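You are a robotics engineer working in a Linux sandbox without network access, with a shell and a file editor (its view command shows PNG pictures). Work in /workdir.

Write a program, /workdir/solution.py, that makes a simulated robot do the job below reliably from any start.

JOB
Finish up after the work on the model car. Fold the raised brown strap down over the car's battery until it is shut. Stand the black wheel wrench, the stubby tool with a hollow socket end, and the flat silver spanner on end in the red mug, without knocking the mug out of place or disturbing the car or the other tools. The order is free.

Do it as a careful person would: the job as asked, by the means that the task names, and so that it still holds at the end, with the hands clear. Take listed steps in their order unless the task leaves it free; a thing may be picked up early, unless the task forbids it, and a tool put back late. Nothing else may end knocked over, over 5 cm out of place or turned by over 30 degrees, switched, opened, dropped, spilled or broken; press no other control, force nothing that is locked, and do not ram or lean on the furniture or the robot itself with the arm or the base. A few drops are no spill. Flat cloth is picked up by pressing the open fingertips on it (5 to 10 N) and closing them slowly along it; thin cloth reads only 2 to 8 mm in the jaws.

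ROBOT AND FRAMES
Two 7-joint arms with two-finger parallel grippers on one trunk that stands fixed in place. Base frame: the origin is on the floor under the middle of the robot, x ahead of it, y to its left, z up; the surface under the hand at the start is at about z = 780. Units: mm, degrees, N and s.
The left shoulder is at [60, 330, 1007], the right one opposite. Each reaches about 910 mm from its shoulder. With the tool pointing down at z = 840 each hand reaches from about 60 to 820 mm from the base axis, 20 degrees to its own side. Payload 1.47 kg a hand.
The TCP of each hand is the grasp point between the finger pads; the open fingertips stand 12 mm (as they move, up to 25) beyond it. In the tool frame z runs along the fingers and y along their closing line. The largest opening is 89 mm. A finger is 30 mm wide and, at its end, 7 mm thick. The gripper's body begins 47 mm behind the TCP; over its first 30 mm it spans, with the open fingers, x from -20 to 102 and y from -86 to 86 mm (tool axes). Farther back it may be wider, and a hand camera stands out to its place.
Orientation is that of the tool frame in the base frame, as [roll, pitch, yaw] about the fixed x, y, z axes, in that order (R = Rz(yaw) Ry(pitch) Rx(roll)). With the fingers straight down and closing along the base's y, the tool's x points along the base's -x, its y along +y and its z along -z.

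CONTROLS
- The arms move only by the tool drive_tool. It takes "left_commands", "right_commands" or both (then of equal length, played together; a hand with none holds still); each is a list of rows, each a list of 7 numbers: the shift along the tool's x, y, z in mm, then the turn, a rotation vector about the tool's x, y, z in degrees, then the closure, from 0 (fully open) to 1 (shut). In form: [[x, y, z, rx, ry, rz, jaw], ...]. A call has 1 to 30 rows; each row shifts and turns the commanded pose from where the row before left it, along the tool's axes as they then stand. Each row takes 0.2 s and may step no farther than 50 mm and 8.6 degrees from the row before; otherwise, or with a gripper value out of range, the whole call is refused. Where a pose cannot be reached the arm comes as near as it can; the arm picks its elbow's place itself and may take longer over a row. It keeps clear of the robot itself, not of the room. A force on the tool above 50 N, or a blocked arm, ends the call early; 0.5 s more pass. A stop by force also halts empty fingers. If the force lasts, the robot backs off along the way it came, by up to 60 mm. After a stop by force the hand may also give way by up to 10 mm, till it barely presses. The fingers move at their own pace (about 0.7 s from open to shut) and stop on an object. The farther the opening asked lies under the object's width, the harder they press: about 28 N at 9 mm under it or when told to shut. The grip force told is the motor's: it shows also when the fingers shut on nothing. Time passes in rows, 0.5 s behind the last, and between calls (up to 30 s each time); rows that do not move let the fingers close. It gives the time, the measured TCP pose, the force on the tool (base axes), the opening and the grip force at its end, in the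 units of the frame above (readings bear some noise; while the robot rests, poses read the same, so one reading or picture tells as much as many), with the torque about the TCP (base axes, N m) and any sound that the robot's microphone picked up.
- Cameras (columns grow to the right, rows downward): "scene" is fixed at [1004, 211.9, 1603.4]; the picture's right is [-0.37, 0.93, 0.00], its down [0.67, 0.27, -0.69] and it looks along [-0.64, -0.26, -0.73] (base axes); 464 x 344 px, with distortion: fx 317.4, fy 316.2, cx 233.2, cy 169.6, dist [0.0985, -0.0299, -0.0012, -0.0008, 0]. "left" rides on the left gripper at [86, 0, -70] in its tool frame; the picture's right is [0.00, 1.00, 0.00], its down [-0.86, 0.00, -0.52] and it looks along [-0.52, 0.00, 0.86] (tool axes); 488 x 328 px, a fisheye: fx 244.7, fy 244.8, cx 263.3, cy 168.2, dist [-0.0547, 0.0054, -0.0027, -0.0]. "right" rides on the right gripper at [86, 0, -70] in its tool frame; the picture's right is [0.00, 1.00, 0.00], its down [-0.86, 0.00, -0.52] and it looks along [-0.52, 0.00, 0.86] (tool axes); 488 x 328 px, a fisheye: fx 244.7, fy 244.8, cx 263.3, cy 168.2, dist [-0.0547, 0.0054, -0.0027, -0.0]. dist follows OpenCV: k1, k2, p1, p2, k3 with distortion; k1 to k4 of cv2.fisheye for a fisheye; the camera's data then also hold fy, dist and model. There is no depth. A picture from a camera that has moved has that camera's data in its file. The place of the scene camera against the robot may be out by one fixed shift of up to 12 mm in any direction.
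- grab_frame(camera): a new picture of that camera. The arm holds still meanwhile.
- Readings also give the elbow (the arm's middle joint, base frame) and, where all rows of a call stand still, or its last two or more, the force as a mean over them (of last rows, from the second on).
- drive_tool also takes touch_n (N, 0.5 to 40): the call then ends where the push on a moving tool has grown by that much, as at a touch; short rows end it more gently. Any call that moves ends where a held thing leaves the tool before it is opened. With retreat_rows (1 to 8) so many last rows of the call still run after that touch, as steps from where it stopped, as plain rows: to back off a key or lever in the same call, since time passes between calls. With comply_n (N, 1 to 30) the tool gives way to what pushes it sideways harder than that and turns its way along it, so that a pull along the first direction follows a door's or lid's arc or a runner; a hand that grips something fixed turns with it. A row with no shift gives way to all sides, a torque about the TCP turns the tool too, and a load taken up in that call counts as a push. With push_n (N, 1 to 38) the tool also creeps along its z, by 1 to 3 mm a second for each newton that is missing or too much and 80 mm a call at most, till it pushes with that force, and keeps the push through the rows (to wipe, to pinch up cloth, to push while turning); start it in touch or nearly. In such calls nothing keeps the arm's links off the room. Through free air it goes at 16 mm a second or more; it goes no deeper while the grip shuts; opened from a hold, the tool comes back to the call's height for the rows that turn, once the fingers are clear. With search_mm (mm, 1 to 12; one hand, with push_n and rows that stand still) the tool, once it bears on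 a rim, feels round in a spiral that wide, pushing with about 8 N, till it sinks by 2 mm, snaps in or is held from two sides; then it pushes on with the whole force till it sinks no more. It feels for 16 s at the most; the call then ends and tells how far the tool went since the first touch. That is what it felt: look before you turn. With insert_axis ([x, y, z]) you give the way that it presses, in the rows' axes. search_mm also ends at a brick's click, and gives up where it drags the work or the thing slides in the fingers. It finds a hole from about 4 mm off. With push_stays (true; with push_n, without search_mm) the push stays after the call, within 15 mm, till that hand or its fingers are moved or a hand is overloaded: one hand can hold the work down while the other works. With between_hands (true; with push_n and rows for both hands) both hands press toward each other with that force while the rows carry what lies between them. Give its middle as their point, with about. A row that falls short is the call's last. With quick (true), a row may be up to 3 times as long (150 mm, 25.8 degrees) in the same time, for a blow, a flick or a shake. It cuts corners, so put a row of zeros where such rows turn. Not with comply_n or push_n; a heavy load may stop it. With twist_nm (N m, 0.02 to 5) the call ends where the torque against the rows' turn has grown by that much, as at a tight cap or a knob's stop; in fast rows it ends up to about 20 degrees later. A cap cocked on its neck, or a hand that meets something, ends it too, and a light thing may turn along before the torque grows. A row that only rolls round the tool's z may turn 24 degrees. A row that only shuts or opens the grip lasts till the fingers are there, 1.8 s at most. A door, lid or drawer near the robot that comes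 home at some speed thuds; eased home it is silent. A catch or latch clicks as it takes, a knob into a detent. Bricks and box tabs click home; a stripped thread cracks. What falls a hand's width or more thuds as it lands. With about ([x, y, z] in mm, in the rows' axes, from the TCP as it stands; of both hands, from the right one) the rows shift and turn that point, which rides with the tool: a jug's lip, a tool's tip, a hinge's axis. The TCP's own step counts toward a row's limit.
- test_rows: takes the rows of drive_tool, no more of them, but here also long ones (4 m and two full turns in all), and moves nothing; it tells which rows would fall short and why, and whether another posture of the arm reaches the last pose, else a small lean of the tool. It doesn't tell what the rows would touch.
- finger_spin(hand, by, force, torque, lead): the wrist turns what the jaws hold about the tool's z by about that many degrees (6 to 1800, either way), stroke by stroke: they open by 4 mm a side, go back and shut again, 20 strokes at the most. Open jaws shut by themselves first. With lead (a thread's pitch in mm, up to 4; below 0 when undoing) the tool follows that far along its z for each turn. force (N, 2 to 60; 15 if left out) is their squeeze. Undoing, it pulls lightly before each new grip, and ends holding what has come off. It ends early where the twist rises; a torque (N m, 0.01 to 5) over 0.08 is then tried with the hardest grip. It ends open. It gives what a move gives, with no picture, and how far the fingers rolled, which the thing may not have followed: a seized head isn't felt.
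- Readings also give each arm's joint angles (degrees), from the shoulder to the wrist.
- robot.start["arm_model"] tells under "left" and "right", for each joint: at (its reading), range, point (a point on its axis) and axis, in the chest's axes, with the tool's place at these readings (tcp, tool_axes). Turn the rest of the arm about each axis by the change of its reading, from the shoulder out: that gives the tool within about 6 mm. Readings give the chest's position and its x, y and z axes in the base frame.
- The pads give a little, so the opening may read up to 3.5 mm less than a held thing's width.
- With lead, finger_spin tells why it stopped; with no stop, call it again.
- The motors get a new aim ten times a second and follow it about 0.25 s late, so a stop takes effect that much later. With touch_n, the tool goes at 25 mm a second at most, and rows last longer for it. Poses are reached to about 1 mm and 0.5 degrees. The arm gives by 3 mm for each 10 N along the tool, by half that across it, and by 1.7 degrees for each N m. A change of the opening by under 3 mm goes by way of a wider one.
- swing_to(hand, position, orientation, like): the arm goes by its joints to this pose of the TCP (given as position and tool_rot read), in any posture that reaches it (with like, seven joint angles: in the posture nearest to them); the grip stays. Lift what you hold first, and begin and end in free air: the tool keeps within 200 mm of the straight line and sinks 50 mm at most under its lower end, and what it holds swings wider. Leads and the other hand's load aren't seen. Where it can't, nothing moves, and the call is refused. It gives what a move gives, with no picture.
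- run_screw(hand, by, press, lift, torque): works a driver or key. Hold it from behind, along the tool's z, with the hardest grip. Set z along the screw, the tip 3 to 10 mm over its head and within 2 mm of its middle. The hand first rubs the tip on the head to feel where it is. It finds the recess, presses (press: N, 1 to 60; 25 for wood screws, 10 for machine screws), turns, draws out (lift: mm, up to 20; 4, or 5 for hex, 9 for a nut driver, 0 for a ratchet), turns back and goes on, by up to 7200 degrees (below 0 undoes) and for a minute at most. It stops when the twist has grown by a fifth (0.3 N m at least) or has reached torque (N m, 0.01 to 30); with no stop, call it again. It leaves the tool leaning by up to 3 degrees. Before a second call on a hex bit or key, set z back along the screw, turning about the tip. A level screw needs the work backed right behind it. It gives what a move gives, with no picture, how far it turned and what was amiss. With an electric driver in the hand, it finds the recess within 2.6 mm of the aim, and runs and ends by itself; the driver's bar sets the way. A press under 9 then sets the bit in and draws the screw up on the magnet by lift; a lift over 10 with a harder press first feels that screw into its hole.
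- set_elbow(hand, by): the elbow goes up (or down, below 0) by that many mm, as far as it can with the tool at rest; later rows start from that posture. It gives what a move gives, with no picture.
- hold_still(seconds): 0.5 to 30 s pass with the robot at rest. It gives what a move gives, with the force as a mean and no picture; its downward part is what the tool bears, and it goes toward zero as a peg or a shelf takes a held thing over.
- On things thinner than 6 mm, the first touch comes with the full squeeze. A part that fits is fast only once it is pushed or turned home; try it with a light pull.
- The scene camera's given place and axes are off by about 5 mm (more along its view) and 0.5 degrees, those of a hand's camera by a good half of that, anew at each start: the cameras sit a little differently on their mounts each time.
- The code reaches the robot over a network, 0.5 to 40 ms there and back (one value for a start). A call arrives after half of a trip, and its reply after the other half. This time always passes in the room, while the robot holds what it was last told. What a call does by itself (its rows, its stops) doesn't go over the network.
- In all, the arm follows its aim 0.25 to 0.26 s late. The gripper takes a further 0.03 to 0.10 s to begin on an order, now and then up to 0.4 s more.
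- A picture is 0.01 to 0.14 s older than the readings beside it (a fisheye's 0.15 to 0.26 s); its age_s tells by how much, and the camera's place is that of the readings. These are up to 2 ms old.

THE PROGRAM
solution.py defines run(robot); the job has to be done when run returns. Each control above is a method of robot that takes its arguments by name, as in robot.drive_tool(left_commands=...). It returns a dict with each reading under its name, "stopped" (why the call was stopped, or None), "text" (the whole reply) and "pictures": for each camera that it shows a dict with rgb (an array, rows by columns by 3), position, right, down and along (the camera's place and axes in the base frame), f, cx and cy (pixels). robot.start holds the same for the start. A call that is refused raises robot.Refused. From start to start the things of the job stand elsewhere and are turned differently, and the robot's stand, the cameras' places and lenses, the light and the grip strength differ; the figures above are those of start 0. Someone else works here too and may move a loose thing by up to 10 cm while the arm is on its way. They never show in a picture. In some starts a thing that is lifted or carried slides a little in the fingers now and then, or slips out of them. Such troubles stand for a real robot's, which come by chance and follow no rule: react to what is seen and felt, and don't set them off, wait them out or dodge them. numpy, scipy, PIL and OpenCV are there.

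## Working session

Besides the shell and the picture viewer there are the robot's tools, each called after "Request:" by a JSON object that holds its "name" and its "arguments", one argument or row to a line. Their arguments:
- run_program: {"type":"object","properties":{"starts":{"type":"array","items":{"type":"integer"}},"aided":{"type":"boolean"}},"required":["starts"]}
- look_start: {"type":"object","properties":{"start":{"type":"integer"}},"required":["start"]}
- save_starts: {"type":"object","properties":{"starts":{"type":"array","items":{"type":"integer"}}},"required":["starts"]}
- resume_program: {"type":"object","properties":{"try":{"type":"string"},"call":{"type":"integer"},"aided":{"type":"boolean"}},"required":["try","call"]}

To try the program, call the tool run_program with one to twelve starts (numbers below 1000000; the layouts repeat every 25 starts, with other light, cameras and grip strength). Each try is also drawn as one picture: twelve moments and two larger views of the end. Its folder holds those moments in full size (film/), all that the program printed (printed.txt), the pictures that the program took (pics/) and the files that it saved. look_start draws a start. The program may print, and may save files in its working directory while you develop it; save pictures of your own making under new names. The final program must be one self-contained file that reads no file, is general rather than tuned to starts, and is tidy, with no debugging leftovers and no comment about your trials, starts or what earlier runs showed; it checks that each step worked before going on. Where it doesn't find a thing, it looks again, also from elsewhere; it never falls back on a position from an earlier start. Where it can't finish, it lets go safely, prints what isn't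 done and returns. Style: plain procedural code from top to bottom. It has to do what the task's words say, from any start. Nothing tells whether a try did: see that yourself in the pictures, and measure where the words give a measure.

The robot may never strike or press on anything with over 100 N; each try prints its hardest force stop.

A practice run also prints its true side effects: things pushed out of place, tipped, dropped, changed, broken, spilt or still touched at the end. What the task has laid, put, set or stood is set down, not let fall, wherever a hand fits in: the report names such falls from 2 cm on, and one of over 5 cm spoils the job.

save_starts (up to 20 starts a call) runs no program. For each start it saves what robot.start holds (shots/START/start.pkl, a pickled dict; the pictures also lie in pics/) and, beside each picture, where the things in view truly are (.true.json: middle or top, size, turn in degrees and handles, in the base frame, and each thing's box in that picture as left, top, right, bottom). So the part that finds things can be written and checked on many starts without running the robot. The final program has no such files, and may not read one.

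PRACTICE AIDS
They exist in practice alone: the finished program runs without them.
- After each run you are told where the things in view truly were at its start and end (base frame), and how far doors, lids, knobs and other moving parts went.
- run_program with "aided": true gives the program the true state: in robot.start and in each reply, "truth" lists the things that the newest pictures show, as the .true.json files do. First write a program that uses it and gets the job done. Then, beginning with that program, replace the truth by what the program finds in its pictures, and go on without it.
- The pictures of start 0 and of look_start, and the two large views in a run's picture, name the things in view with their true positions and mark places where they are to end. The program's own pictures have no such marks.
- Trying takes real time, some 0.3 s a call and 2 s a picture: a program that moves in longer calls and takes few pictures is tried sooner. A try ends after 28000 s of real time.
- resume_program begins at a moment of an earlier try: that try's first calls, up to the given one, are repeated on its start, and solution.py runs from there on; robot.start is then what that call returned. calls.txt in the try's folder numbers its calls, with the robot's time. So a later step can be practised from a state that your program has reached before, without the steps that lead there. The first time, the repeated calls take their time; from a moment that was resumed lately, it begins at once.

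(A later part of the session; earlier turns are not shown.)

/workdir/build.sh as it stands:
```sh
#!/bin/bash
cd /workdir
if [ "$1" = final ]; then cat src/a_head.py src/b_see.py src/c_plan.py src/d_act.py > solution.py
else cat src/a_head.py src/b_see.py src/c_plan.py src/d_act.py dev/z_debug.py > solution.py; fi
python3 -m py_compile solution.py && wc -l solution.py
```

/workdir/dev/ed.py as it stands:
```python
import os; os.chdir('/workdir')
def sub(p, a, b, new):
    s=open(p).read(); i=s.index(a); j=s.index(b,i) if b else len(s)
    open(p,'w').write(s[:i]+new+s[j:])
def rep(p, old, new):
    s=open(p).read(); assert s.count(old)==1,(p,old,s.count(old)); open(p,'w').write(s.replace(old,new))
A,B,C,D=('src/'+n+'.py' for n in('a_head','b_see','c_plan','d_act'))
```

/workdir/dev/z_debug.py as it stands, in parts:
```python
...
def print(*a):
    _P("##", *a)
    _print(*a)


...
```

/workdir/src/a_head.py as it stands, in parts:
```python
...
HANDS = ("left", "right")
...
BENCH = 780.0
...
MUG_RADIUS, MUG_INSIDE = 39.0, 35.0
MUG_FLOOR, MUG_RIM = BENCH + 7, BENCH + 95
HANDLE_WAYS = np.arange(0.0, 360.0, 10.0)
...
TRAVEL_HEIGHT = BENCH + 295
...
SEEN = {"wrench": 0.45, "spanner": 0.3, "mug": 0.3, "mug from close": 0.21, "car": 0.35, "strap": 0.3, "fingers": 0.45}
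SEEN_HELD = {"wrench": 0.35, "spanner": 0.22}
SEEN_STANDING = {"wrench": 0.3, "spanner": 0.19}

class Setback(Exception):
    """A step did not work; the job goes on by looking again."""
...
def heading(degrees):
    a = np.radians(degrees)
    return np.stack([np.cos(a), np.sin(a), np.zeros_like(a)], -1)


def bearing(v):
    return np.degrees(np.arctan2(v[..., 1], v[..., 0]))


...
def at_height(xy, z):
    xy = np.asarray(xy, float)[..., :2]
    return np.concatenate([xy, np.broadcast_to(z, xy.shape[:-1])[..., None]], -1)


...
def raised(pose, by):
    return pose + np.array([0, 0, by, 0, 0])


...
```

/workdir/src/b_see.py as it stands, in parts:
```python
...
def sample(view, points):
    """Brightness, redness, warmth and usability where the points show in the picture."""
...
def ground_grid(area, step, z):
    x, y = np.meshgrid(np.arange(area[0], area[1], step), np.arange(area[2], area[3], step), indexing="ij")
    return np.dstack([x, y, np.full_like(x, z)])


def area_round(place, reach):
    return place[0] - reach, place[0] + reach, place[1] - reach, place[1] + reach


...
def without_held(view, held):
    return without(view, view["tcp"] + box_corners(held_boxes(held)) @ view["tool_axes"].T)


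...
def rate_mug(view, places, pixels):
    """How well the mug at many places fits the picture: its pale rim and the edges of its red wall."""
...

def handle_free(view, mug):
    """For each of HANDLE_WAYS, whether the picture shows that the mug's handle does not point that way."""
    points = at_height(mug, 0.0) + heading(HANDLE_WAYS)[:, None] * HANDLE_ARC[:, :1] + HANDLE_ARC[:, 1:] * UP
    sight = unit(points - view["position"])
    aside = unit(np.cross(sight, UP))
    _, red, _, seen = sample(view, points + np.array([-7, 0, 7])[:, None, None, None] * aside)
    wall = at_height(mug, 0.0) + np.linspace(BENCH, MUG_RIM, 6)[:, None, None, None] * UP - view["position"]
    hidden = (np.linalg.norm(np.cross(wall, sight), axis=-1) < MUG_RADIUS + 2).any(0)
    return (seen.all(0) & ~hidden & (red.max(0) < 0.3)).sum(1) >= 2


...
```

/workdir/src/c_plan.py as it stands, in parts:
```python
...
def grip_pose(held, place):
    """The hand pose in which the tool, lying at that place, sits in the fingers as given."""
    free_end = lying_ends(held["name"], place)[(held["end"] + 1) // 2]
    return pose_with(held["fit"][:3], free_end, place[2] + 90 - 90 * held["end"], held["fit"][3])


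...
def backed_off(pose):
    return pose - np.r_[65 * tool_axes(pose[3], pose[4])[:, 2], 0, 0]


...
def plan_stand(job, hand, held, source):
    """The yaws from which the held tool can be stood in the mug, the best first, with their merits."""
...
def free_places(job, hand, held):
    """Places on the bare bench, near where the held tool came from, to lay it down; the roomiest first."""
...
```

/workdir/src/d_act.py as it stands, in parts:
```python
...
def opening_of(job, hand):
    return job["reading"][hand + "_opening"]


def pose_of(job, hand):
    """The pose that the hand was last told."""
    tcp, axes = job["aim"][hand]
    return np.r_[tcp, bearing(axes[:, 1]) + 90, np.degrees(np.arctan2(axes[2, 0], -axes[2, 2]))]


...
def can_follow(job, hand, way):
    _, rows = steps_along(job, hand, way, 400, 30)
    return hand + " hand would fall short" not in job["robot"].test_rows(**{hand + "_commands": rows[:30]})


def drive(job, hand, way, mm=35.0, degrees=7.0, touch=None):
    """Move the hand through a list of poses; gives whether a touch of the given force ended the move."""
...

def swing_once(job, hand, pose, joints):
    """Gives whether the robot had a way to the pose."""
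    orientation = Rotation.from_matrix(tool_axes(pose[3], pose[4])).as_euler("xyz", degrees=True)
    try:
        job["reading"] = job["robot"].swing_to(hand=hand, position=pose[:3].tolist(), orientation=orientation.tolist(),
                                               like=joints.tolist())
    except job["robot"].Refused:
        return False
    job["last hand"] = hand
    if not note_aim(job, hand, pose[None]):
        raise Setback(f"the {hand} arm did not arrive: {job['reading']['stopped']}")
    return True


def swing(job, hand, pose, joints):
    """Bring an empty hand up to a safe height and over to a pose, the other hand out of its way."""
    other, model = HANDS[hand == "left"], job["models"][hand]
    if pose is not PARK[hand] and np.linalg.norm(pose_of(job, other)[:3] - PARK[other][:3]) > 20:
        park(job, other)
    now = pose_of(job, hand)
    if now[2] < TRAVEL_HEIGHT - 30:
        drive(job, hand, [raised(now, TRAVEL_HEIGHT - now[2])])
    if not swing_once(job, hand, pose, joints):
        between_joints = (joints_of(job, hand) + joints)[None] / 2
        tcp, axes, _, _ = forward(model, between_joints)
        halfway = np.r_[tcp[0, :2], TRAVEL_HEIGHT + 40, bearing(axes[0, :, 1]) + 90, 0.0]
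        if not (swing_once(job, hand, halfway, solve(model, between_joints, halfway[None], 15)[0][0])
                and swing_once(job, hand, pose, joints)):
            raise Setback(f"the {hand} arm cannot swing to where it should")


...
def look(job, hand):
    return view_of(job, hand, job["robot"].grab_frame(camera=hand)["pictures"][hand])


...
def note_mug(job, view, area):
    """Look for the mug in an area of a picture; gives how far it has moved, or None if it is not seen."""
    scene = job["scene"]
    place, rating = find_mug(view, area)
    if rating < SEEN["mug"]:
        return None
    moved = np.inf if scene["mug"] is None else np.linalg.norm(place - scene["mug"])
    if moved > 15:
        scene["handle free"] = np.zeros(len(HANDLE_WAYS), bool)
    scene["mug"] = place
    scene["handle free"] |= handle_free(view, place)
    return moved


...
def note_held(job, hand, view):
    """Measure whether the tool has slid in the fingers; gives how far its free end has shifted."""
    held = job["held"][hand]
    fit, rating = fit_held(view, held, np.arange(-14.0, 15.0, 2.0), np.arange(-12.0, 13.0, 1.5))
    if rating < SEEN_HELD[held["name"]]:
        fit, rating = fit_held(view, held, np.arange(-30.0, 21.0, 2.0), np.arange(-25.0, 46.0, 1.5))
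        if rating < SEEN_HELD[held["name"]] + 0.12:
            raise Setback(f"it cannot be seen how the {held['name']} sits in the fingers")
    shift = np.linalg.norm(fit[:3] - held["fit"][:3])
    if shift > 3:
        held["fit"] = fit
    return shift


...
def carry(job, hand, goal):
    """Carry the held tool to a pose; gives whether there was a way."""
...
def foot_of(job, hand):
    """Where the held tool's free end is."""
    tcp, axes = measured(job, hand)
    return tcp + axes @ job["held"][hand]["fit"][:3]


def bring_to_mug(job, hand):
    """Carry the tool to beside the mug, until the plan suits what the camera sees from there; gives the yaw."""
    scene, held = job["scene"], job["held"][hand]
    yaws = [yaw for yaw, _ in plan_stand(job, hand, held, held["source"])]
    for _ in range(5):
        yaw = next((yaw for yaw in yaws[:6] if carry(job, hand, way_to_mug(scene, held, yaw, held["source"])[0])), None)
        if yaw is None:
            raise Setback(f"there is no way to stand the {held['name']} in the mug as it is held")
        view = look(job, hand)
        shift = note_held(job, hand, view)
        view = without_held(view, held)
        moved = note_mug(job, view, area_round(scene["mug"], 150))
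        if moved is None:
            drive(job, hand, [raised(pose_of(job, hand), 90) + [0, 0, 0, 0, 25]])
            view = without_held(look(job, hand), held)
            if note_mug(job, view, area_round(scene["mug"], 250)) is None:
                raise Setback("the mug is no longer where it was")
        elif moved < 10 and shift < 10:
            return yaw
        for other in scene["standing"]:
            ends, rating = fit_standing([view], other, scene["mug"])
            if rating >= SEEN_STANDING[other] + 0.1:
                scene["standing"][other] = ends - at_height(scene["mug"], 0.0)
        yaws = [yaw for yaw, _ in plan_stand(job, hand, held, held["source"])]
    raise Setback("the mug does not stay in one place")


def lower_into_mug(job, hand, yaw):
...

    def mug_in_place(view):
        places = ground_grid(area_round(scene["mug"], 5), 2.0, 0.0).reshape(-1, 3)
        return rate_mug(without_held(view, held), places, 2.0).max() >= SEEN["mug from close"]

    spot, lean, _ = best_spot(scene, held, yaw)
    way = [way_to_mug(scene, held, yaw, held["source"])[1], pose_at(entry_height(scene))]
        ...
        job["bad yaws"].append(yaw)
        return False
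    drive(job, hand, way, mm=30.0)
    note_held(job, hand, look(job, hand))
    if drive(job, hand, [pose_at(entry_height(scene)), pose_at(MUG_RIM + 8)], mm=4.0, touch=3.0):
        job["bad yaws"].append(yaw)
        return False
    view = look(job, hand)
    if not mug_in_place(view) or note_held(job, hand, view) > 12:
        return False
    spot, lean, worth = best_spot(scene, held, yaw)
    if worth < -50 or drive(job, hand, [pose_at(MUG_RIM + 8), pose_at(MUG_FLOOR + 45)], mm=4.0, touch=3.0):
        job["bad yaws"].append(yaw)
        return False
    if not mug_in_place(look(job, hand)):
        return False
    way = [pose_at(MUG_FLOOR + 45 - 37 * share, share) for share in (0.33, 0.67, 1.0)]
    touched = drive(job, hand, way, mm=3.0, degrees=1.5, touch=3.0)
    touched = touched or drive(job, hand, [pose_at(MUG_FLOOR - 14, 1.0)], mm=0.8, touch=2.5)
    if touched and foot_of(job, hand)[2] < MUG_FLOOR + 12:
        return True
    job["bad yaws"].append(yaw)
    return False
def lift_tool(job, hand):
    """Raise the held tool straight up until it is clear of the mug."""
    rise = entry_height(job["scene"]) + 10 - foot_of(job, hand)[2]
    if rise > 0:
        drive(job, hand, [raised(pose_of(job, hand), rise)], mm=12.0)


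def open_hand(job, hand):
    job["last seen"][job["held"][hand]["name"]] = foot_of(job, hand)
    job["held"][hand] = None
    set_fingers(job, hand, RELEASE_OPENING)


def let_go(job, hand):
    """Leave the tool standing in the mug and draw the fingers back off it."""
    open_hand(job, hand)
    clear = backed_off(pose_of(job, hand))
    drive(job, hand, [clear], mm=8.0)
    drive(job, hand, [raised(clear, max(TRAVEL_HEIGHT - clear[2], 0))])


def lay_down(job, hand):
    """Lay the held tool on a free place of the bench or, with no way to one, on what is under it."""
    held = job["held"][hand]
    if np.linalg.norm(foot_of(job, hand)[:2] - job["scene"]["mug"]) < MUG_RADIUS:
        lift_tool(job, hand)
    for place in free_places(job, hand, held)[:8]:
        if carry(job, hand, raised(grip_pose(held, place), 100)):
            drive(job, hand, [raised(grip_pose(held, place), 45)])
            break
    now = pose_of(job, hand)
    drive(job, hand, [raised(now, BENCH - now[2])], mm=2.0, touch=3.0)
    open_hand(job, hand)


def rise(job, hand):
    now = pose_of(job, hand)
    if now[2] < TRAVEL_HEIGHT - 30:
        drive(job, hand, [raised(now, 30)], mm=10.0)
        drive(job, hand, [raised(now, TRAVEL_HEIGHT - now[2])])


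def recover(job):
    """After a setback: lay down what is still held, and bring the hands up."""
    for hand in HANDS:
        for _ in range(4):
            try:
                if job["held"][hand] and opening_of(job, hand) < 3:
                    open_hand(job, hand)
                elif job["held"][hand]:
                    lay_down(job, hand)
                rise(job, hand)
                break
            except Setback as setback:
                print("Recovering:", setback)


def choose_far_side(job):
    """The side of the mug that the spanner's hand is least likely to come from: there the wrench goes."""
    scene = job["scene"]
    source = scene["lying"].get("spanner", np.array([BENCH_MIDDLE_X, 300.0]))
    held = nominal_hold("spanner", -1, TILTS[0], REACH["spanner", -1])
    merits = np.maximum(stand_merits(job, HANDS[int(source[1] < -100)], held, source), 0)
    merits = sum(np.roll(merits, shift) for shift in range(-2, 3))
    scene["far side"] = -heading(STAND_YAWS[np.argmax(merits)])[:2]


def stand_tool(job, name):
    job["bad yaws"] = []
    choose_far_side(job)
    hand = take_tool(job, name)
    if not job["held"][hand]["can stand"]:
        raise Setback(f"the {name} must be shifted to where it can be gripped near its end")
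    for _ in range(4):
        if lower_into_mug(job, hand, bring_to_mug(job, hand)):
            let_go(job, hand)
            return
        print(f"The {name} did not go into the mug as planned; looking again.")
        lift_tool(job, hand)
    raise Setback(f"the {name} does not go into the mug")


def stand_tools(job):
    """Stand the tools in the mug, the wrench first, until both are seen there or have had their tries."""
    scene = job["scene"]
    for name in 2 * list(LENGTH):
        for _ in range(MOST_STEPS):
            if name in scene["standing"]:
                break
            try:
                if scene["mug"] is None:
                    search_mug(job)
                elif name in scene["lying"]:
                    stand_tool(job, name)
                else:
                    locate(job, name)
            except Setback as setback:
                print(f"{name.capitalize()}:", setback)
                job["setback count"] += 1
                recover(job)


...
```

```bash
cd /workdir/dev; python3 - <<'E'
from ed import *
rep(A, 'SEEN_STANDING = {"wrench": 0.3, "spanner": 0.19}', 'SEEN_STANDING = {"wrench": 0.26, "spanner": 0.19}')
# rise
sub(D, 'def rise(job, hand):', 'def recover(job):', '')
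rep(D, '''def swing_once(job, hand, pose, joints):''', '''def rise(job, hand):
    """Bring an empty hand up to the height of travel; an arm near the end of its reach does so on a slant."""
    now = pose_of(job, hand)
    if now[2] > TRAVEL_HEIGHT - 30:
        return
    top = raised(now, TRAVEL_HEIGHT - now[2])
    if can_follow(job, hand, [top]):
        drive(job, hand, [raised(now, 30)], mm=10.0)
        drive(job, hand, [top])
        return
    outward = np.r_[heading(bearing(now[:3] - job["models"][hand]["points"][0])), 0, 0]
    for share, offset in itertools.product((0.7, 0.4, 0.15), (-60, 60, -130, 130)):
        way = [now + share * (top - now), top + offset * outward]
        if can_follow(job, hand, way) and not drive(job, hand, way, mm=5.0, touch=4.0):
            return
    raise Setback(f"the {hand} hand finds no way up")


def swing_once(job, hand, pose, joints):''')
rep(D, '''    now = pose_of(job, hand)
    if now[2] < TRAVEL_HEIGHT - 30:
        drive(job, hand, [raised(now, TRAVEL_HEIGHT - now[2])])
    if not swing_once''', '''    rise(job, hand)
    if not swing_once''')
rep(D, '''    clear = backed_off(pose_of(job, hand))
    drive(job, hand, [clear], mm=8.0)
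    drive(job, hand, [raised(clear, max(TRAVEL_HEIGHT - clear[2], 0))])
''', '''    drive(job, hand, [backed_off(pose_of(job, hand))], mm=8.0)
''')
# note_held
rep(D, '''    """Measure whether the tool has slid in the fingers; gives how far its free end has shifted."""''',
 '''    """Measure how the tool sits in the fingers; gives how far its free end has shifted, or None if it is not seen."""''')
rep(D, '''            raise Setback(f"it cannot be seen how the {held['name']} sits in the fingers")
''', '''            return None
''')
rep(D, '''        elif moved < 10 and shift < 10:
            return yaw
''', '''        elif shift is None:
            job["bad yaws"].append(yaw)
        elif moved < 10 and shift < 10:
            return yaw
''')
rep(D, '''        yaws = [yaw for yaw, _ in plan_stand(job, hand, held, held["source"])]
    raise Setback("the mug does not stay in one place")
''', '''        yaws = [yaw for yaw, _ in plan_stand(job, hand, held, held["source"])]
    raise Setback(f"the mug and the {held['name']} are not seen to keep their places")
''')
rep(D, '''    def mug_in_place(view):
        places = ground_grid(area_round(scene["mug"], 5), 2.0, 0.0).reshape(-1, 3)
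        return rate_mug(without_held(view, held), places, 2.0).max() >= SEEN["mug from close"]

''', '')
rep(D, '''    if not mug_in_place(view) or note_held(job, hand, view) > 12:''', '''    if mug_gone(without_held(view, held), scene["mug"]) or (note_held(job, hand, view) or 0) > 12:''')
rep(D, '''    if not mug_in_place(look(job, hand)):''', '''    if mug_gone(without_held(look(job, hand), held), scene["mug"]):''')
rep(B, '''def handle_free(view, mug):''', '''def mug_gone(view, mug):
    """Whether a close picture shows enough of the mug's place to tell that it is no longer there."""
    in_view = sample(view, at_height(mug, MUG_RIM) + (MUG_RADIUS + 3) * heading(HANDLE_WAYS))[3].mean() > 0.55
    places = ground_grid(area_round(mug, 5), 2.0, 0.0).reshape(-1, 3)
    return in_view and rate_mug(view, places, 2.0).max() < SEEN["mug from close"]


def handle_free(view, mug):''')
sub(D, 'def lay_down(job, hand):', 'def choose_far_side', '''def lay_down(job, hand, here=False):
    """Lay the held tool on a free place of the bench or, if told so or with no way to one, on what is under it."""
    held = job["held"][hand]
    if not here:
        if np.linalg.norm(foot_of(job, hand)[:2] - job["scene"]["mug"]) < MUG_RADIUS:
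            lift_tool(job, hand)
        for place in free_places(job, hand, held)[:8]:
            if carry(job, hand, raised(grip_pose(held, place), 100)):
                drive(job, hand, [raised(grip_pose(held, place), 45)])
                break
    now = pose_of(job, hand)
    drive(job, hand, [raised(now, BENCH - now[2])], mm=2.0, touch=3.0)
    open_hand(job, hand)


def recover(job):
    """After a setback: lay down what is still held, and bring the hands up."""
    for hand in HANDS:
        for attempt in range(4):
            try:
                if job["held"][hand] and opening_of(job, hand) < 3:
                    open_hand(job, hand)
                elif job["held"][hand]:
                    lay_down(job, hand, here=attempt > 1)
                rise(job, hand)
                break
            except Setback as setback:
                print("Recovering:", setback)


''')
rep(D, '''    if not job["held"][hand]["can stand"]:
        raise Setback(f"the {name} must be shifted to where it can be gripped near its end")
''', '''    if not job["held"][hand]["can stand"]:
        lay_down(job, hand)
        return
''')
rep(D, '''def stand_tool(job, name):
''', '''def stand_tool(job, name):
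    """Take a lying tool and stand it in the mug; one that cannot be gripped near an end is only shifted."""
''')
rep(D, '''            if name in scene["standing"]:
                break
''', '''            if name in scene["standing"] or any(job["held"].values()):
                break
''')
E
cd ..; ./build.sh
```

```text
1770 solution.py
```

Request:
{"name": "run_program", "arguments": {
  "starts": [9,10,11,12,14,15,16,17],
  "aided": true
}}

```text
start 9: the program ran to its end; ended at 259 s after 137 calls; force stops 0; side effects: none; picture: runs/012_start9/film.png
truly, at the start (base frame, mm): wheel wrench middle [232.0, -11.0, 793.0], turned 84.0 degrees; mug middle [417.0, 81.0, 827.0], turned -180.0 degrees; car stand middle [742.0, 84.0, 818.0], turned -90.0 degrees; spanner middle [403.0, 218.0, 784.0], turned -158.0 degrees; left battery strap middle [704.0, -8.0, 953.0], turned to 60.0 degrees (shut 0.0, open 100.0); rear left body pad middle [650.0, -134.0, 955.0], turned to -0.0 degrees (shut -12.0, open 12.0); rear left wheel middle [622.0, -76.0, 880.0], turned -90.0 degrees; rear left tyre warmer middle [621.0, -76.0, 879.0], turned -90.0 degrees; marker pen middle [290.0, 280.0, 789.0], turned -90.0 degrees; front left wheel middle [622.0, 254.0, 880.0], turned -90.0 degrees; front left tyre warmer middle [622.0, 254.0, 879.0], turned -90.0 degrees; front left steering knuckle middle [632.0, 254.0, 882.0], turned to 0.0 degrees (shut -18.0, open 18.0)
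truly, at the end (base frame, mm): wheel wrench middle [436.0, 99.0, 850.0], turned -162.0 degrees; mug middle [417.0, 81.0, 827.0], turned -180.0 degrees; car stand middle [742.0, 84.0, 818.0], turned -90.0 degrees; spanner middle [445.0, 52.0, 870.0], turned -77.0 degrees; left battery strap middle [704.0, 35.0, 881.0], turned to -0.0 degrees (shut 0.0, open 100.0)
truly, parts that move: left battery strap turns from 0 (shut) to 100 (open) degrees: 60 at the start, -0 to 60 on the way, -0 at the end; rear left body pad turns from -12 (shut) to 12 (open) degrees: -0 at the start, -0 to -0 on the way, -0 at the end; front left steering knuckle turns from -18 (shut) to 18 (open) degrees: 0 at the start, 0 to 0 on the way, 0 at the end; rear right body pad turns from -12 (shut) to 12 (open) degrees: -0 at the start, -0 to -0 on the way, -0 at the end; right battery strap turns from 0 (shut) to 100 (open) degrees: -0 at the start, -0 to -0 on the way, -0 at the end; motor fan rotor turns from 0 (shut) to 360 (open) degrees: 0 at the start, 0 to 0 on the way, -0 at the end; rear left wheel hub turns from 0 (shut) to 360 (open) degrees: 0 at the start, 0 to 0 on the way, 0 at the end; front left wheel hub turns from 0 (shut) to 360 (open) degrees: -0 at the start, -0 to -0 on the way, -0 at the end
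Wrench: the wrench has moved
Spanner: the spanner slipped out of the fingers
The strap is shut and both tools stand in the mug.

start 10: the program ran to its end; ended at 266 s after 130 calls; force stops 0; side effects: none; picture: runs/012_start10/film.png
truly, at the start (base frame, mm): wheel wrench middle [400.0, -303.0, 793.0], turned -141.0 degrees; mug middle [360.0, -134.0, 827.0], turned 67.0 degrees; car stand middle [792.0, -16.0, 818.0], turned -90.0 degrees; spanner middle [469.0, 323.0, 784.0], turned -27.0 degrees; left battery strap middle [753.0, -108.0, 953.0], turned to 60.0 degrees (shut 0.0, open 100.0); marker pen middle [340.0, 180.0, 789.0], turned -90.0 degrees; front left wheel middle [672.0, 154.0, 880.0], turned -90.0 degrees; front left tyre warmer middle [672.0, 154.0, 879.0], turned -90.0 degrees; front left steering knuckle middle [682.0, 154.0, 882.0], turned to 0.0 degrees (shut -18.0, open 18.0); front left body pad middle [740.0, 237.0, 922.0], turned to -0.0 degrees (shut -12.0, open 12.0)
truly, at the end (base frame, mm): wheel wrench middle [350.0, -168.0, 850.0], turned 57.0 degrees; mug middle [360.0, -134.0, 827.0], turned 67.0 degrees; car stand middle [792.0, -16.0, 818.0], turned -90.0 degrees; spanner middle [376.0, -129.0, 870.0], turned 42.0 degrees; left battery strap middle [754.0, -65.0, 881.0], turned to -0.0 degrees (shut 0.0, open 100.0)
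truly, parts that move: left battery strap turns from 0 (shut) to 100 (open) degrees: 60 at the start, -0 to 60 on the way, -0 at the end; front left steering knuckle turns from -18 (shut) to 18 (open) degrees: 0 at the start, 0 to 0 on the way, 0 at the end; front left body pad turns from -12 (shut) to 12 (open) degrees: -0 at the start, -0 to -0 on the way, -0 at the end; rear left body pad turns from -12 (shut) to 12 (open) degrees: -0 at the start, -0 to -0 on the way, -0 at the end; rear right body pad turns from -12 (shut) to 12 (open) degrees: -0 at the start, -0 to -0 on the way, -0 at the end; right battery strap turns from 0 (shut) to 100 (open) degrees: -0 at the start, -0 to -0 on the way, -0 at the end; motor fan rotor turns from 0 (shut) to 360 (open) degrees: 0 at the start, 0 to 0 on the way, -0 at the end; front left wheel hub turns from 0 (shut) to 360 (open) degrees: -0 at the start, -0 to -0 on the way, -0 at the end
Wrench: the wrench has moved
Spanner: the spanner is no longer where it was
The strap is shut and both tools stand in the mug.

start 11: the program ran to its end; ended at 253 s after 120 calls; force stops 0; side effects: none; picture: runs/012_start11/film.png
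truly, at the start (base frame, mm): wheel wrench middle [434.0, -400.0, 793.0], turned -56.0 degrees; mug middle [333.0, 73.0, 827.0], turned -179.0 degrees; car stand middle [742.0, 34.0, 818.0], turned -90.0 degrees; spanner middle [432.0, 218.0, 784.0], turned -120.0 degrees; left battery strap middle [703.0, -58.0, 953.0], turned to 60.0 degrees (shut 0.0, open 100.0); front left wheel nut middle [600.0, 204.0, 880.0], turned -90.0 degrees; rear left body pad middle [650.0, -184.0, 955.0], turned to -0.0 degrees (shut -12.0, open 12.0); marker pen middle [290.0, 230.0, 789.0], turned -90.0 degrees; front left wheel middle [622.0, 204.0, 880.0], turned -90.0 degrees; front left tyre warmer middle [622.0, 204.0, 879.0], turned -90.0 degrees; front left steering knuckle middle [632.0, 204.0, 882.0], turned to 0.0 degrees (shut -18.0, open 18.0); rear left wheel nut middle [600.0, -126.0, 880.0], turned -90.0 degrees; rear left wheel middle [622.0, -126.0, 880.0], turned -90.0 degrees; rear left tyre warmer middle [621.0, -126.0, 879.0], turned -90.0 degrees; motor fan rotor middle [679.0, 100.0, 876.0], turned to 0.0 degrees (shut 0.0, open 360.0); front left body pad middle [690.0, 287.0, 922.0], turned to -0.0 degrees (shut -12.0, open 12.0)
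truly, at the end (base frame, mm): wheel wrench middle [350.0, 93.0, 850.0], turned -11.0 degrees; mug middle [333.0, 73.0, 827.0], turned -179.0 degrees; car stand middle [742.0, 34.0, 818.0], turned -90.0 degrees; spanner middle [348.0, 41.0, 871.0], turned 90.0 degrees; left battery strap middle [704.0, -15.0, 881.0], turned to -0.0 degrees (shut 0.0, open 100.0)
truly, parts that move: left battery strap turns from 0 (shut) to 100 (open) degrees: 60 at the start, -0 to 60 on the way, -0 at the end; rear left body pad turns from -12 (shut) to 12 (open) degrees: -0 at the start, -0 to -0 on the way, -0 at the end; front left steering knuckle turns from -18 (shut) to 18 (open) degrees: 0 at the start, 0 to 0 on the way, 0 at the end; motor fan rotor turns from 0 (shut) to 360 (open) degrees: 0 at the start, 0 to 0 on the way, -0 at the end; front left body pad turns from -12 (shut) to 12 (open) degrees: -0 at the start, -0 to -0 on the way, -0 at the end; rear right body pad turns from -12 (shut) to 12 (open) degrees: -0 at the start, -0 to -0 on the way, -0 at the end; right battery strap turns from 0 (shut) to 100 (open) degrees: -0 at the start, -0 to -0 on the way, -0 at the end; middle body pad turns from -4 (shut) to 44 (open) degrees: -0 at the start, -0 to -0 on the way, -0 at the end
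Wrench: the wrench has moved
The strap is shut and both tools stand in the mug.

start 12: the program ran to its end; ended at 286 s after 127 calls; force stops 0; side effects: none; picture: runs/012_start12/film.png
truly, at the start (base frame, mm): wheel wrench middle [441.0, -235.0, 793.0], turned -136.0 degrees; mug middle [280.0, -179.0, 827.0], turned -70.0 degrees; car stand middle [792.0, -16.0, 818.0], turned -90.0 degrees; spanner middle [426.0, 207.0, 784.0], turned -79.0 degrees; left battery strap middle [753.0, -108.0, 953.0], turned to 60.0 degrees (shut 0.0, open 100.0); rear left body pad middle [700.0, -234.0, 955.0], turned to -0.0 degrees (shut -12.0, open 12.0); front left wheel nut middle [650.0, 154.0, 880.0], turned -90.0 degrees; rear left wheel middle [672.0, -176.0, 880.0], turned -90.0 degrees; marker pen middle [340.0, 180.0, 789.0], turned -90.0 degrees; rear left tyre warmer middle [671.0, -176.0, 879.0], turned -90.0 degrees
truly, at the end (base frame, mm): wheel wrench middle [259.0, -174.0, 850.0], turned 98.0 degrees; mug middle [280.0, -179.0, 827.0], turned -70.0 degrees; car stand middle [792.0, -16.0, 818.0], turned -90.0 degrees; spanner middle [298.0, -143.0, 869.0], turned 40.0 degrees; left battery strap middle [754.0, -65.0, 881.0], turned to -0.0 degrees (shut 0.0, open 100.0)
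truly, parts that move: left battery strap turns from 0 (shut) to 100 (open) degrees: 60 at the start, -0 to 60 on the way, -0 at the end; rear left body pad turns from -12 (shut) to 12 (open) degrees: -0 at the start, -0 to -0 on the way, -0 at the end; rear right body pad turns from -12 (shut) to 12 (open) degrees: -0 at the start, -0 to -0 on the way, -0 at the end; right battery strap turns from 0 (shut) to 100 (open) degrees: -0 at the start, -0 to -0 on the way, -0 at the end; motor fan rotor turns from 0 (shut) to 360 (open) degrees: 0 at the start, 0 to 0 on the way, -0 at the end; front left steering knuckle turns from -18 (shut) to 18 (open) degrees: 0 at the start, 0 to 0 on the way, 0 at the end; front left wheel hub turns from 0 (shut) to 360 (open) degrees: -0 at the start, -0 to -0 on the way, -0 at the end; rear left wheel hub turns from 0 (shut) to 360 (open) degrees: 0 at the start, 0 to 0 on the way, 0 at the end
Wrench: no arm gets at the wrench
The strap is shut and both tools stand in the mug.

start 14: the program ran to its end; ended at 234 s after 117 calls; force stops 0; side effects: none; picture: runs/012_start14/film.png
truly, at the start (base frame, mm): wheel wrench middle [296.0, -223.0, 793.0], turned 30.0 degrees; mug middle [324.0, -9.0, 827.0], turned -162.0 degrees; car stand middle [792.0, -16.0, 818.0], turned -90.0 degrees; spanner middle [404.0, 266.0, 784.0], turned -99.0 degrees; left battery strap middle [753.0, -108.0, 953.0], turned to 60.0 degrees (shut 0.0, open 100.0); rear left body pad middle [700.0, -234.0, 955.0], turned to -0.0 degrees (shut -12.0, open 12.0); marker pen middle [340.0, 180.0, 789.0], turned -90.0 degrees
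truly, at the end (base frame, mm): wheel wrench middle [330.0, -8.0, 850.0], turned -178.0 degrees; mug middle [324.0, -9.0, 827.0], turned -162.0 degrees; car stand middle [792.0, -16.0, 818.0], turned -90.0 degrees; spanner middle [362.0, 22.0, 873.0], turned 53.0 degrees; left battery strap middle [753.0, -65.0, 881.0], turned to -0.0 degrees (shut 0.0, open 100.0)
truly, parts that move: left battery strap turns from 0 (shut) to 100 (open) degrees: 60 at the start, -0 to 60 on the way, -0 at the end; rear left body pad turns from -12 (shut) to 12 (open) degrees: -0 at the start, -0 to -0 on the way, -0 at the end; right battery strap turns from 0 (shut) to 100 (open) degrees: -0 at the start, -0 to -0 on the way, -0 at the end; motor fan rotor turns from 0 (shut) to 360 (open) degrees: 0 at the start, 0 to 0 on the way, -0 at the end; rear right body pad turns from -12 (shut) to 12 (open) degrees: -0 at the start, -0 to -0 on the way, -0 at the end; front left steering knuckle turns from -18 (shut) to 18 (open) degrees: 0 at the start, 0 to 0 on the way, 0 at the end; front left wheel hub turns from 0 (shut) to 360 (open) degrees: -0 at the start, -0 to -0 on the way, -0 at the end; rear left wheel hub turns from 0 (shut) to 360 (open) degrees: 0 at the start, 0 to 0 on the way, 0 at the end
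Wrench: the wrench has moved
The strap is shut and both tools stand in the mug.

start 15: the program ran to its end; ended at 208 s after 105 calls; force stops 0; side effects: none; picture: runs/012_start15/film.png
truly, at the start (base frame, mm): wheel wrench middle [416.0, -225.0, 793.0], turned -130.0 degrees; mug middle [493.0, 9.0, 827.0], turned 97.0 degrees; car stand middle [792.0, 34.0, 818.0], turned -90.0 degrees; spanner middle [323.0, 104.0, 784.0], turned -161.0 degrees; left battery strap middle [753.0, -58.0, 953.0], turned to 60.0 degrees (shut 0.0, open 100.0); rear left body pad middle [700.0, -184.0, 955.0], turned to -0.0 degrees (shut -12.0, open 12.0); marker pen middle [340.0, 230.0, 789.0], turned -90.0 degrees
truly, at the end (base frame, mm): wheel wrench middle [514.0, 3.0, 850.0], turned -74.0 degrees; mug middle [494.0, 10.0, 827.0], turned 98.0 degrees; car stand middle [792.0, 34.0, 818.0], turned -90.0 degrees; spanner middle [470.0, 10.0, 873.0], turned 140.0 degrees; left battery strap middle [754.0, -15.0, 881.0], turned to -0.0 degrees (shut 0.0, open 100.0)
truly, parts that move: left battery strap turns from 0 (shut) to 100 (open) degrees: 60 at the start, -0 to 60 on the way, -0 at the end; rear left body pad turns from -12 (shut) to 12 (open) degrees: -0 at the start, -0 to -0 on the way, -0 at the end; rear right body pad turns from -12 (shut) to 12 (open) degrees: -0 at the start, -0 to -0 on the way, -0 at the end; right battery strap turns from 0 (shut) to 100 (open) degrees: -0 at the start, -0 to -0 on the way, -0 at the end; motor fan rotor turns from 0 (shut) to 360 (open) degrees: 0 at the start, 0 to 0 on the way, -0 at the end; front left steering knuckle turns from -18 (shut) to 18 (open) degrees: 0 at the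 start, 0 to 0 on the way, 0 at the end; middle body pad turns from -4 (shut) to 44 (open) degrees: -0 at the start, -0 to -0 on the way, -0 at the end; front left wheel hub turns from 0 (shut) to 360 (open) degrees: -0 at the start, -0 to -0 on the way, -0 at the end
The strap is shut and both tools stand in the mug.

start 16: the program ran to its end; ended at 251 s after 126 calls; force stops 0; side effects: none; picture: runs/012_start16/film.png
truly, at the start (base frame, mm): wheel wrench middle [430.0, -115.0, 793.0], turned 57.0 degrees; mug middle [319.0, -175.0, 827.0], turned -106.0 degrees; car stand middle [742.0, 34.0, 818.0], turned -90.0 degrees; spanner middle [324.0, 49.0, 784.0], turned 95.0 degrees; left battery strap middle [703.0, -58.0, 953.0], turned to 60.0 degrees (shut 0.0, open 100.0); rear left body pad middle [650.0, -184.0, 955.0], turned to -0.0 degrees (shut -12.0, open 12.0); rear left wheel middle [622.0, -126.0, 880.0], turned -90.0 degrees; front left wheel middle [622.0, 204.0, 880.0], turned -90.0 degrees; rear left tyre warmer middle [621.0, -126.0, 879.0], turned -90.0 degrees; front left tyre warmer middle [622.0, 204.0, 879.0], turned -90.0 degrees; marker pen middle [290.0, 230.0, 789.0], turned -90.0 degrees
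truly, at the end (base frame, mm): wheel wrench middle [312.0, -172.0, 850.0], turned -77.0 degrees; mug middle [319.0, -175.0, 827.0], turned -106.0 degrees; car stand middle [742.0, 34.0, 818.0], turned -90.0 degrees; spanner middle [353.0, -171.0, 871.0], turned -35.0 degrees; left battery strap middle [704.0, -15.0, 881.0], turned to -0.0 degrees (shut 0.0, open 100.0)
truly, parts that move: left battery strap turns from 0 (shut) to 100 (open) degrees: 60 at the start, -0 to 60 on the way, -0 at the end; rear left body pad turns from -12 (shut) to 12 (open) degrees: -0 at the start, -0 to -0 on the way, -0 at the end; rear right body pad turns from -12 (shut) to 12 (open) degrees: -0 at the start, -0 to -0 on the way, -0 at the end; right battery strap turns from 0 (shut) to 100 (open) degrees: -0 at the start, -0 to -0 on the way, -0 at the end; motor fan rotor turns from 0 (shut) to 360 (open) degrees: 0 at the start, 0 to 0 on the way, -0 at the end; middle body pad turns from -4 (shut) to 44 (open) degrees: -0 at the start, -0 to -0 on the way, -0 at the end; rear left wheel hub turns from 0 (shut) to 360 (open) degrees: 0 at the start, 0 to 0 on the way, 0 at the end; front left wheel hub turns from 0 (shut) to 360 (open) degrees: -0 at the start, -0 to -0 on the way, -0 at the end
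Wrench: the wrench slipped out of the fingers
The strap is shut and both tools stand in the mug.

start 17: the program ran to its end; ended at 218 s after 106 calls; force stops 0; side effects: none; picture: runs/012_start17/film.png
truly, at the start (base frame, mm): wheel wrench middle [521.0, -409.0, 793.0], turned 92.0 degrees; mug middle [475.0, -175.0, 827.0], turned -153.0 degrees; car stand middle [842.0, 34.0, 818.0], turned -90.0 degrees; spanner middle [367.0, 111.0, 784.0], turned 172.0 degrees; left battery strap middle [803.0, -58.0, 953.0], turned to 60.0 degrees (shut 0.0, open 100.0); marker pen middle [390.0, 230.0, 789.0], turned -90.0 degrees
truly, at the end (base frame, mm): wheel wrench middle [492.0, -185.0, 850.0], turned -148.0 degrees; mug middle [475.0, -175.0, 827.0], turned -153.0 degrees; car stand middle [842.0, 34.0, 818.0], turned -90.0 degrees; spanner middle [482.0, -138.0, 870.0], turned 111.0 degrees; left battery strap middle [804.0, -15.0, 881.0], turned to -0.0 degrees (shut 0.0, open 100.0)
truly, parts that move: left battery strap turns from 0 (shut) to 100 (open) degrees: 60 at the start, -0 to 60 on the way, -0 at the end; rear left body pad turns from -12 (shut) to 12 (open) degrees: -0 at the start, -0 to -0 on the way, -0 at the end; motor fan rotor turns from 0 (shut) to 360 (open) degrees: 0 at the start, 0 to 0 on the way, 0 at the end; right battery strap turns from 0 (shut) to 100 (open) degrees: -0 at the start, -0 to -0 on the way, -0 at the end; rear right body pad turns from -12 (shut) to 12 (open) degrees: -0 at the start, -0 to -0 on the way, -0 at the end; front left wheel hub turns from 0 (shut) to 360 (open) degrees: -0 at the start, -0 to -0 on the way, -0 at the end; front left steering knuckle turns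 from -18 (shut) to 18 (open) degrees: 0 at the start, 0 to 0 on the way, 0 at the end; rear left wheel hub turns from 0 (shut) to 360 (open) degrees: 0 at the start, 0 to 0 on the way, 0 at the end
The strap is shut and both tools stand in the mug.
```

```bash
cd /workdir; ./L 012_start12 | grep -B32 -A8 "no arm gets" | cut -c1-150; ./L 012_start9 | grep -B5 -A6 "slipped"| cut -c1-150; ./L 012_start16 | grep -B5 -A6 "slipped"| cut -c1-150
```

```text
[ 22    50s]   strap car [ 648.4 -179.4    0.5] angle 1.0 r=0.76 err [-2.9 -2.5  0. ] now -0.0 0.3s
[ 22    50s]   grip left end 1 fit [73.4  0.  94.9 45. ] open 46.0 merit 5.3 stand True 1.7s
[ 23    59s] swing right -> [ 360. -660. 1180.  190.    0.] q [-25.6  -2.5 -21.3  84.2  -0.9  97.9 123. ]
[ 24    64s] swing left -> [ 480.3 -193.2 1068.2  224.6   45. ] q [ 22.7  55.1  41.1  36.3  12.2  93.5 -85.9]
[ 25    64s]   v7 find wrench [ 442.  -235.5  224.   780. ] r=0.70 err [ 1.  -0.5] -0.0 0.5s
[ 25    64s]   v7 mug [ 273.  -161.5] r=0.55 err [-0.6  0. ] 0.2s
[ 25    64s]   grip right end 1 fit [73.4  0.  94.9 45. ] open 46.0 merit 5.2 stand True 1.7s
[ 26    71s] swing left -> [ 360.  660. 1180.  170.    0.] q [-42.   -2.   -5.6  83.9  -0.1  98.2 122.4]
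[ 27    73s] swing right -> [ 482.3 -196.7 1068.2  224.    45. ] q [ 51.2  38.4 -43.8  59.9  -0.8 128.1 141. ]
[ 28    73s]   v8 find wrench [ 441.  -235.5  224.7  780. ] r=0.73 err [ 0.  -0.5] 0.6 0.6s
[ 28    73s]   v8 mug [ 271.8 -162.8] r=0.59 err [-1.9 -1.2] 0.2s
[ 28    73s]   grip left end 1 fit [73.4  0.  94.9 45. ] open 46.0 merit 5.3 stand True 1.7s
[ 29    78s] swing right -> [ 360. -660. 1180.  190.    0.] q [-39.8  -2.1  -7.7  84.   -0.3  98.1 122.4]
[ 30    83s] swing left -> [ 480.8 -196.2 1068.2  224.6   45. ] q [ 28.2  56.2  28.3  30.2  21.9  96.9 -87.9]
[ 31    83s]   v9 find wrench [ 441.  -235.5  224.2  780. ] r=0.70 err [ 0.  -0.5] 0.2 0.5s
[ 31    83s]   v9 mug [ 272. -162.] r=0.56 err [-1.6 -0.5] 0.2s
[ 31    83s]   grip right end 1 fit [73.4  0.  94.9 45. ] open 46.0 merit 5.2 stand True 1.9s
[ 32    91s] swing left -> [ 360.  660. 1180.  170.    0.] q [-40.1  -2.2  -7.3  84.   -0.4  98.  122.8]
[ 33    93s] swing right -> [ 481.1 -196.5 1068.2  224.2   45. ] q [ 51.5  37.9 -43.6  60.5  -1.2 127.8 141.4]
[ 34    93s]   v10 find wrench [ 441.5 -235.   224.7  780. ] r=0.74 err [0.5 0. ] 0.6 0.5s
[ 34    93s]   v10 mug [ 272.2 -161.5] r=0.58 err [-1.4  0. ] 0.2s
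[ 34    93s]   grip left end 1 fit [73.4  0.  94.9 45. ] open 46.0 merit 5.3 stand True 1.8s
[ 35    99s] swing right -> [ 360. -660. 1180.  190.    0.] q [-36.5  -2.1 -10.8  84.   -0.6  98.2 122.7]
[ 36   103s] swing left -> [ 481.3 -195.7 1068.2  224.6   45. ] q [ 27.   55.8  31.2  31.7  19.8  96.1 -87.3]
[ 37   103s]   v11 find wrench [ 442.  -235.5  224.3  780. ] r=0.71 err [ 1.  -0.5] 0.3 0.4s
[ 37   103s]   v11 mug [ 273.2 -161.5] r=0.56 err [-0.4  0. ] 0.2s
[ 37   103s]   grip right end 1 fit [73.4  0.  94.9 45. ] open 46.0 merit 5.2 stand True 2.3s
[ 38   111s] swing left -> [ 360.  660. 1180.  170.    0.] q [-42.6  -2.1  -5.   84.   -0.1  98.1 122.5]
[ 39   114s] swing right -> [ 482.1 -196.4 1068.2  224.3   45. ] q [ 51.2  38.3 -43.5  59.9  -1.2 128.1 140.9]
[ 40   114s]   v12 find wrench [ 441.  -236.   224.7  780. ] r=0.74 err [ 0. -1.] 0.6 0.6s
[ 40   114s]   v12 mug [ 271.8 -163.5] r=0.58 err [-1.9 -2. ] 0.3s
[ 40   114s]   grip left end 1 fit [73.4  0.  94.9 45. ] open 46.0 merit 5.3 stand True 1.7s
[ 40   114s] ## Wrench: no arm gets at the wrench
[ 40   114s]   grip left end 1 fit [73.4  0.  94.9 45. ] open 46.0 merit 5.3 stand True 1.6s
[ 41   121s] swing right -> [ 360. -660. 1180.  190.    0.] q [-35.5  -2.3 -11.8  84.1  -0.4  98.  122.7]
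[ 42   126s] swing left -> [ 480.8 -196.7 1068.2  224.6   45. ] q [ 27.7  56.3  29.8  30.5  20.6  96.7 -87.5]
[ 43   126s]   v13 find wrench [ 443.  -235.   224.3  780. ] r=0.70 err [2. 0.] 0.3 0.6s
[ 43   126s]   v13 mug [ 274.8 -161. ] r=0.57 err [1.1 0.5] 0.2s
[ 43   126s]   grip right end 1 fit [73.4  0.  94.9 45. ] open 46.0 merit 5.2 stand True 2.1s
[ 44   134s] swing left -> [ 360.  660. 1180.  170.    0.] q [-43.6  -2.2  -4.1  84.1   0.   98.  122.1]
[ 45   136s] swing right -> [ 483.1 -195.9 1068.2  224.3   45. ] q [ 51.1  38.7 -43.6  59.4  -1.1 128.4 140.8]
[ 83   153s]   v23 find spanner [407.  219.5 201.1 780. ] r=0.49 err [4.  1.5] -0.9 1.1s
[ 84   156s] drive right -> [361.3 201.8 814.2  21.1  45. ]  F [-1.2, 0.4, 0.7] op 32.3
[ 85   160s] drive right -> [361.3 201.8 808.1  21.1  45. ] told [361.3 201.8 798.2 381.1  45. ] TOUCH F [0.6, 0.2, 0.3] op 32.3
[ 86   160s] drive right -> [361.3 201.8 808.7  21.1  45. ]  F [-0.2, 0.4, 0.2] op 32.6
[ 88   162s]   v24 held spanner d=[0.  0.9 0.  0. ] reach 129 r=0.56 err(tool) [3.5 0.1 2.4] tilt 1 true(tool) [14.   0.8 49.4] 1.4s
[ 89   164s] ## Spanner: the spanner slipped out of the fingers
[ 92   167s] drive right -> [361.3 201.8 858.7  21.1  45. ]  F [-0.3, 0.4, -0.7] op 40.1
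[ 93   168s] drive right -> [ 361.3  201.8 1075.    21.1   45. ]  F [-0.3, 0.5, 0.2] op 40.1
[ 94   171s] swing right -> [ 463.2  234.5 1083.6   34.    12. ] q [56.3 47.5 -0.8 30.9 -3.9 90.5 21.3]
[ 96   172s]   v25 find spanner [402.2 217.6 202.  780. ] r=0.41 err [ 0.2 -0.4] 0.0 0.9s
[ 96   172s]   grip right end -1 fit [ 79.    0.  113.3  45. ] open 33.0 merit 5.5 stand True 1.8s
[ 97   177s] swing right -> [ 356.8  199.2 1068.2   22.    45. ] q [ 71.6   4.1  -3.  109.4 -48.1  43.2  76.1]
[ 33    78s] drive left -> [460.7 -68.9 807.3 236.6  45. ] told [460.7 -68.9 798.2 236.7  45. ] TOUCH F [-1.1, 0.0, 0.8] op 45.8
[ 34    79s] drive left -> [460.7 -68.9 809.2 236.6  45. ]  F [-1.0, 0.0, 0.1] op 45.8
[ 36    80s]   v10 held wrench d=[ 0.4 -0.3  1.2  0.7] reach 111 r=0.63 err(tool) [ 0.7 -0.6 -1. ] tilt 1 true(tool) [27.6  0.3 50.6] 0.3s
[ 37    81s] drive left -> [460.7 -68.9 829.2 236.6  45. ]  F [0.1, -0.7, -0.8] op 24.1
[ 38    82s]    STOP drive_tool stopped in row 3 (left hand): the held thing left the tool; the commanded pose is now the measured one
[ 38    82s] ## Wrench: the wrench slipped out of the fingers
[ 41    85s] drive left -> [460.7 -68.9 894.2 236.6  45. ]  F [0.5, -0.3, 0.2] op 40.0
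[ 42    87s] drive left -> [ 460.7  -68.9 1075.   236.6   45. ]  F [0.0, -0.8, 0.2] op 40.0
[ 43    88s] swing left -> [ 411.9 -142.9 1083.6  242.    12. ] q [ 46.1  19.6   3.6  74.3  10.   82.1 -69.7]
[ 45    90s]   v11 find wrench [ 433.6 -118.5   59.3  780. ] r=0.70 err [ 0.6 -1.5] 0.3 0.7s
[ 45    90s]   grip left end -1 fit [72.   0.  93.4 45. ] open 46.0 merit 5.6 stand True 1.8s
[ 46    94s] swing left -> [ 461.1  -72.1 1068.2  239.3   45. ] q [  25.1   14.8    3.7   91.5   44.9   79.7 -102.8]
```

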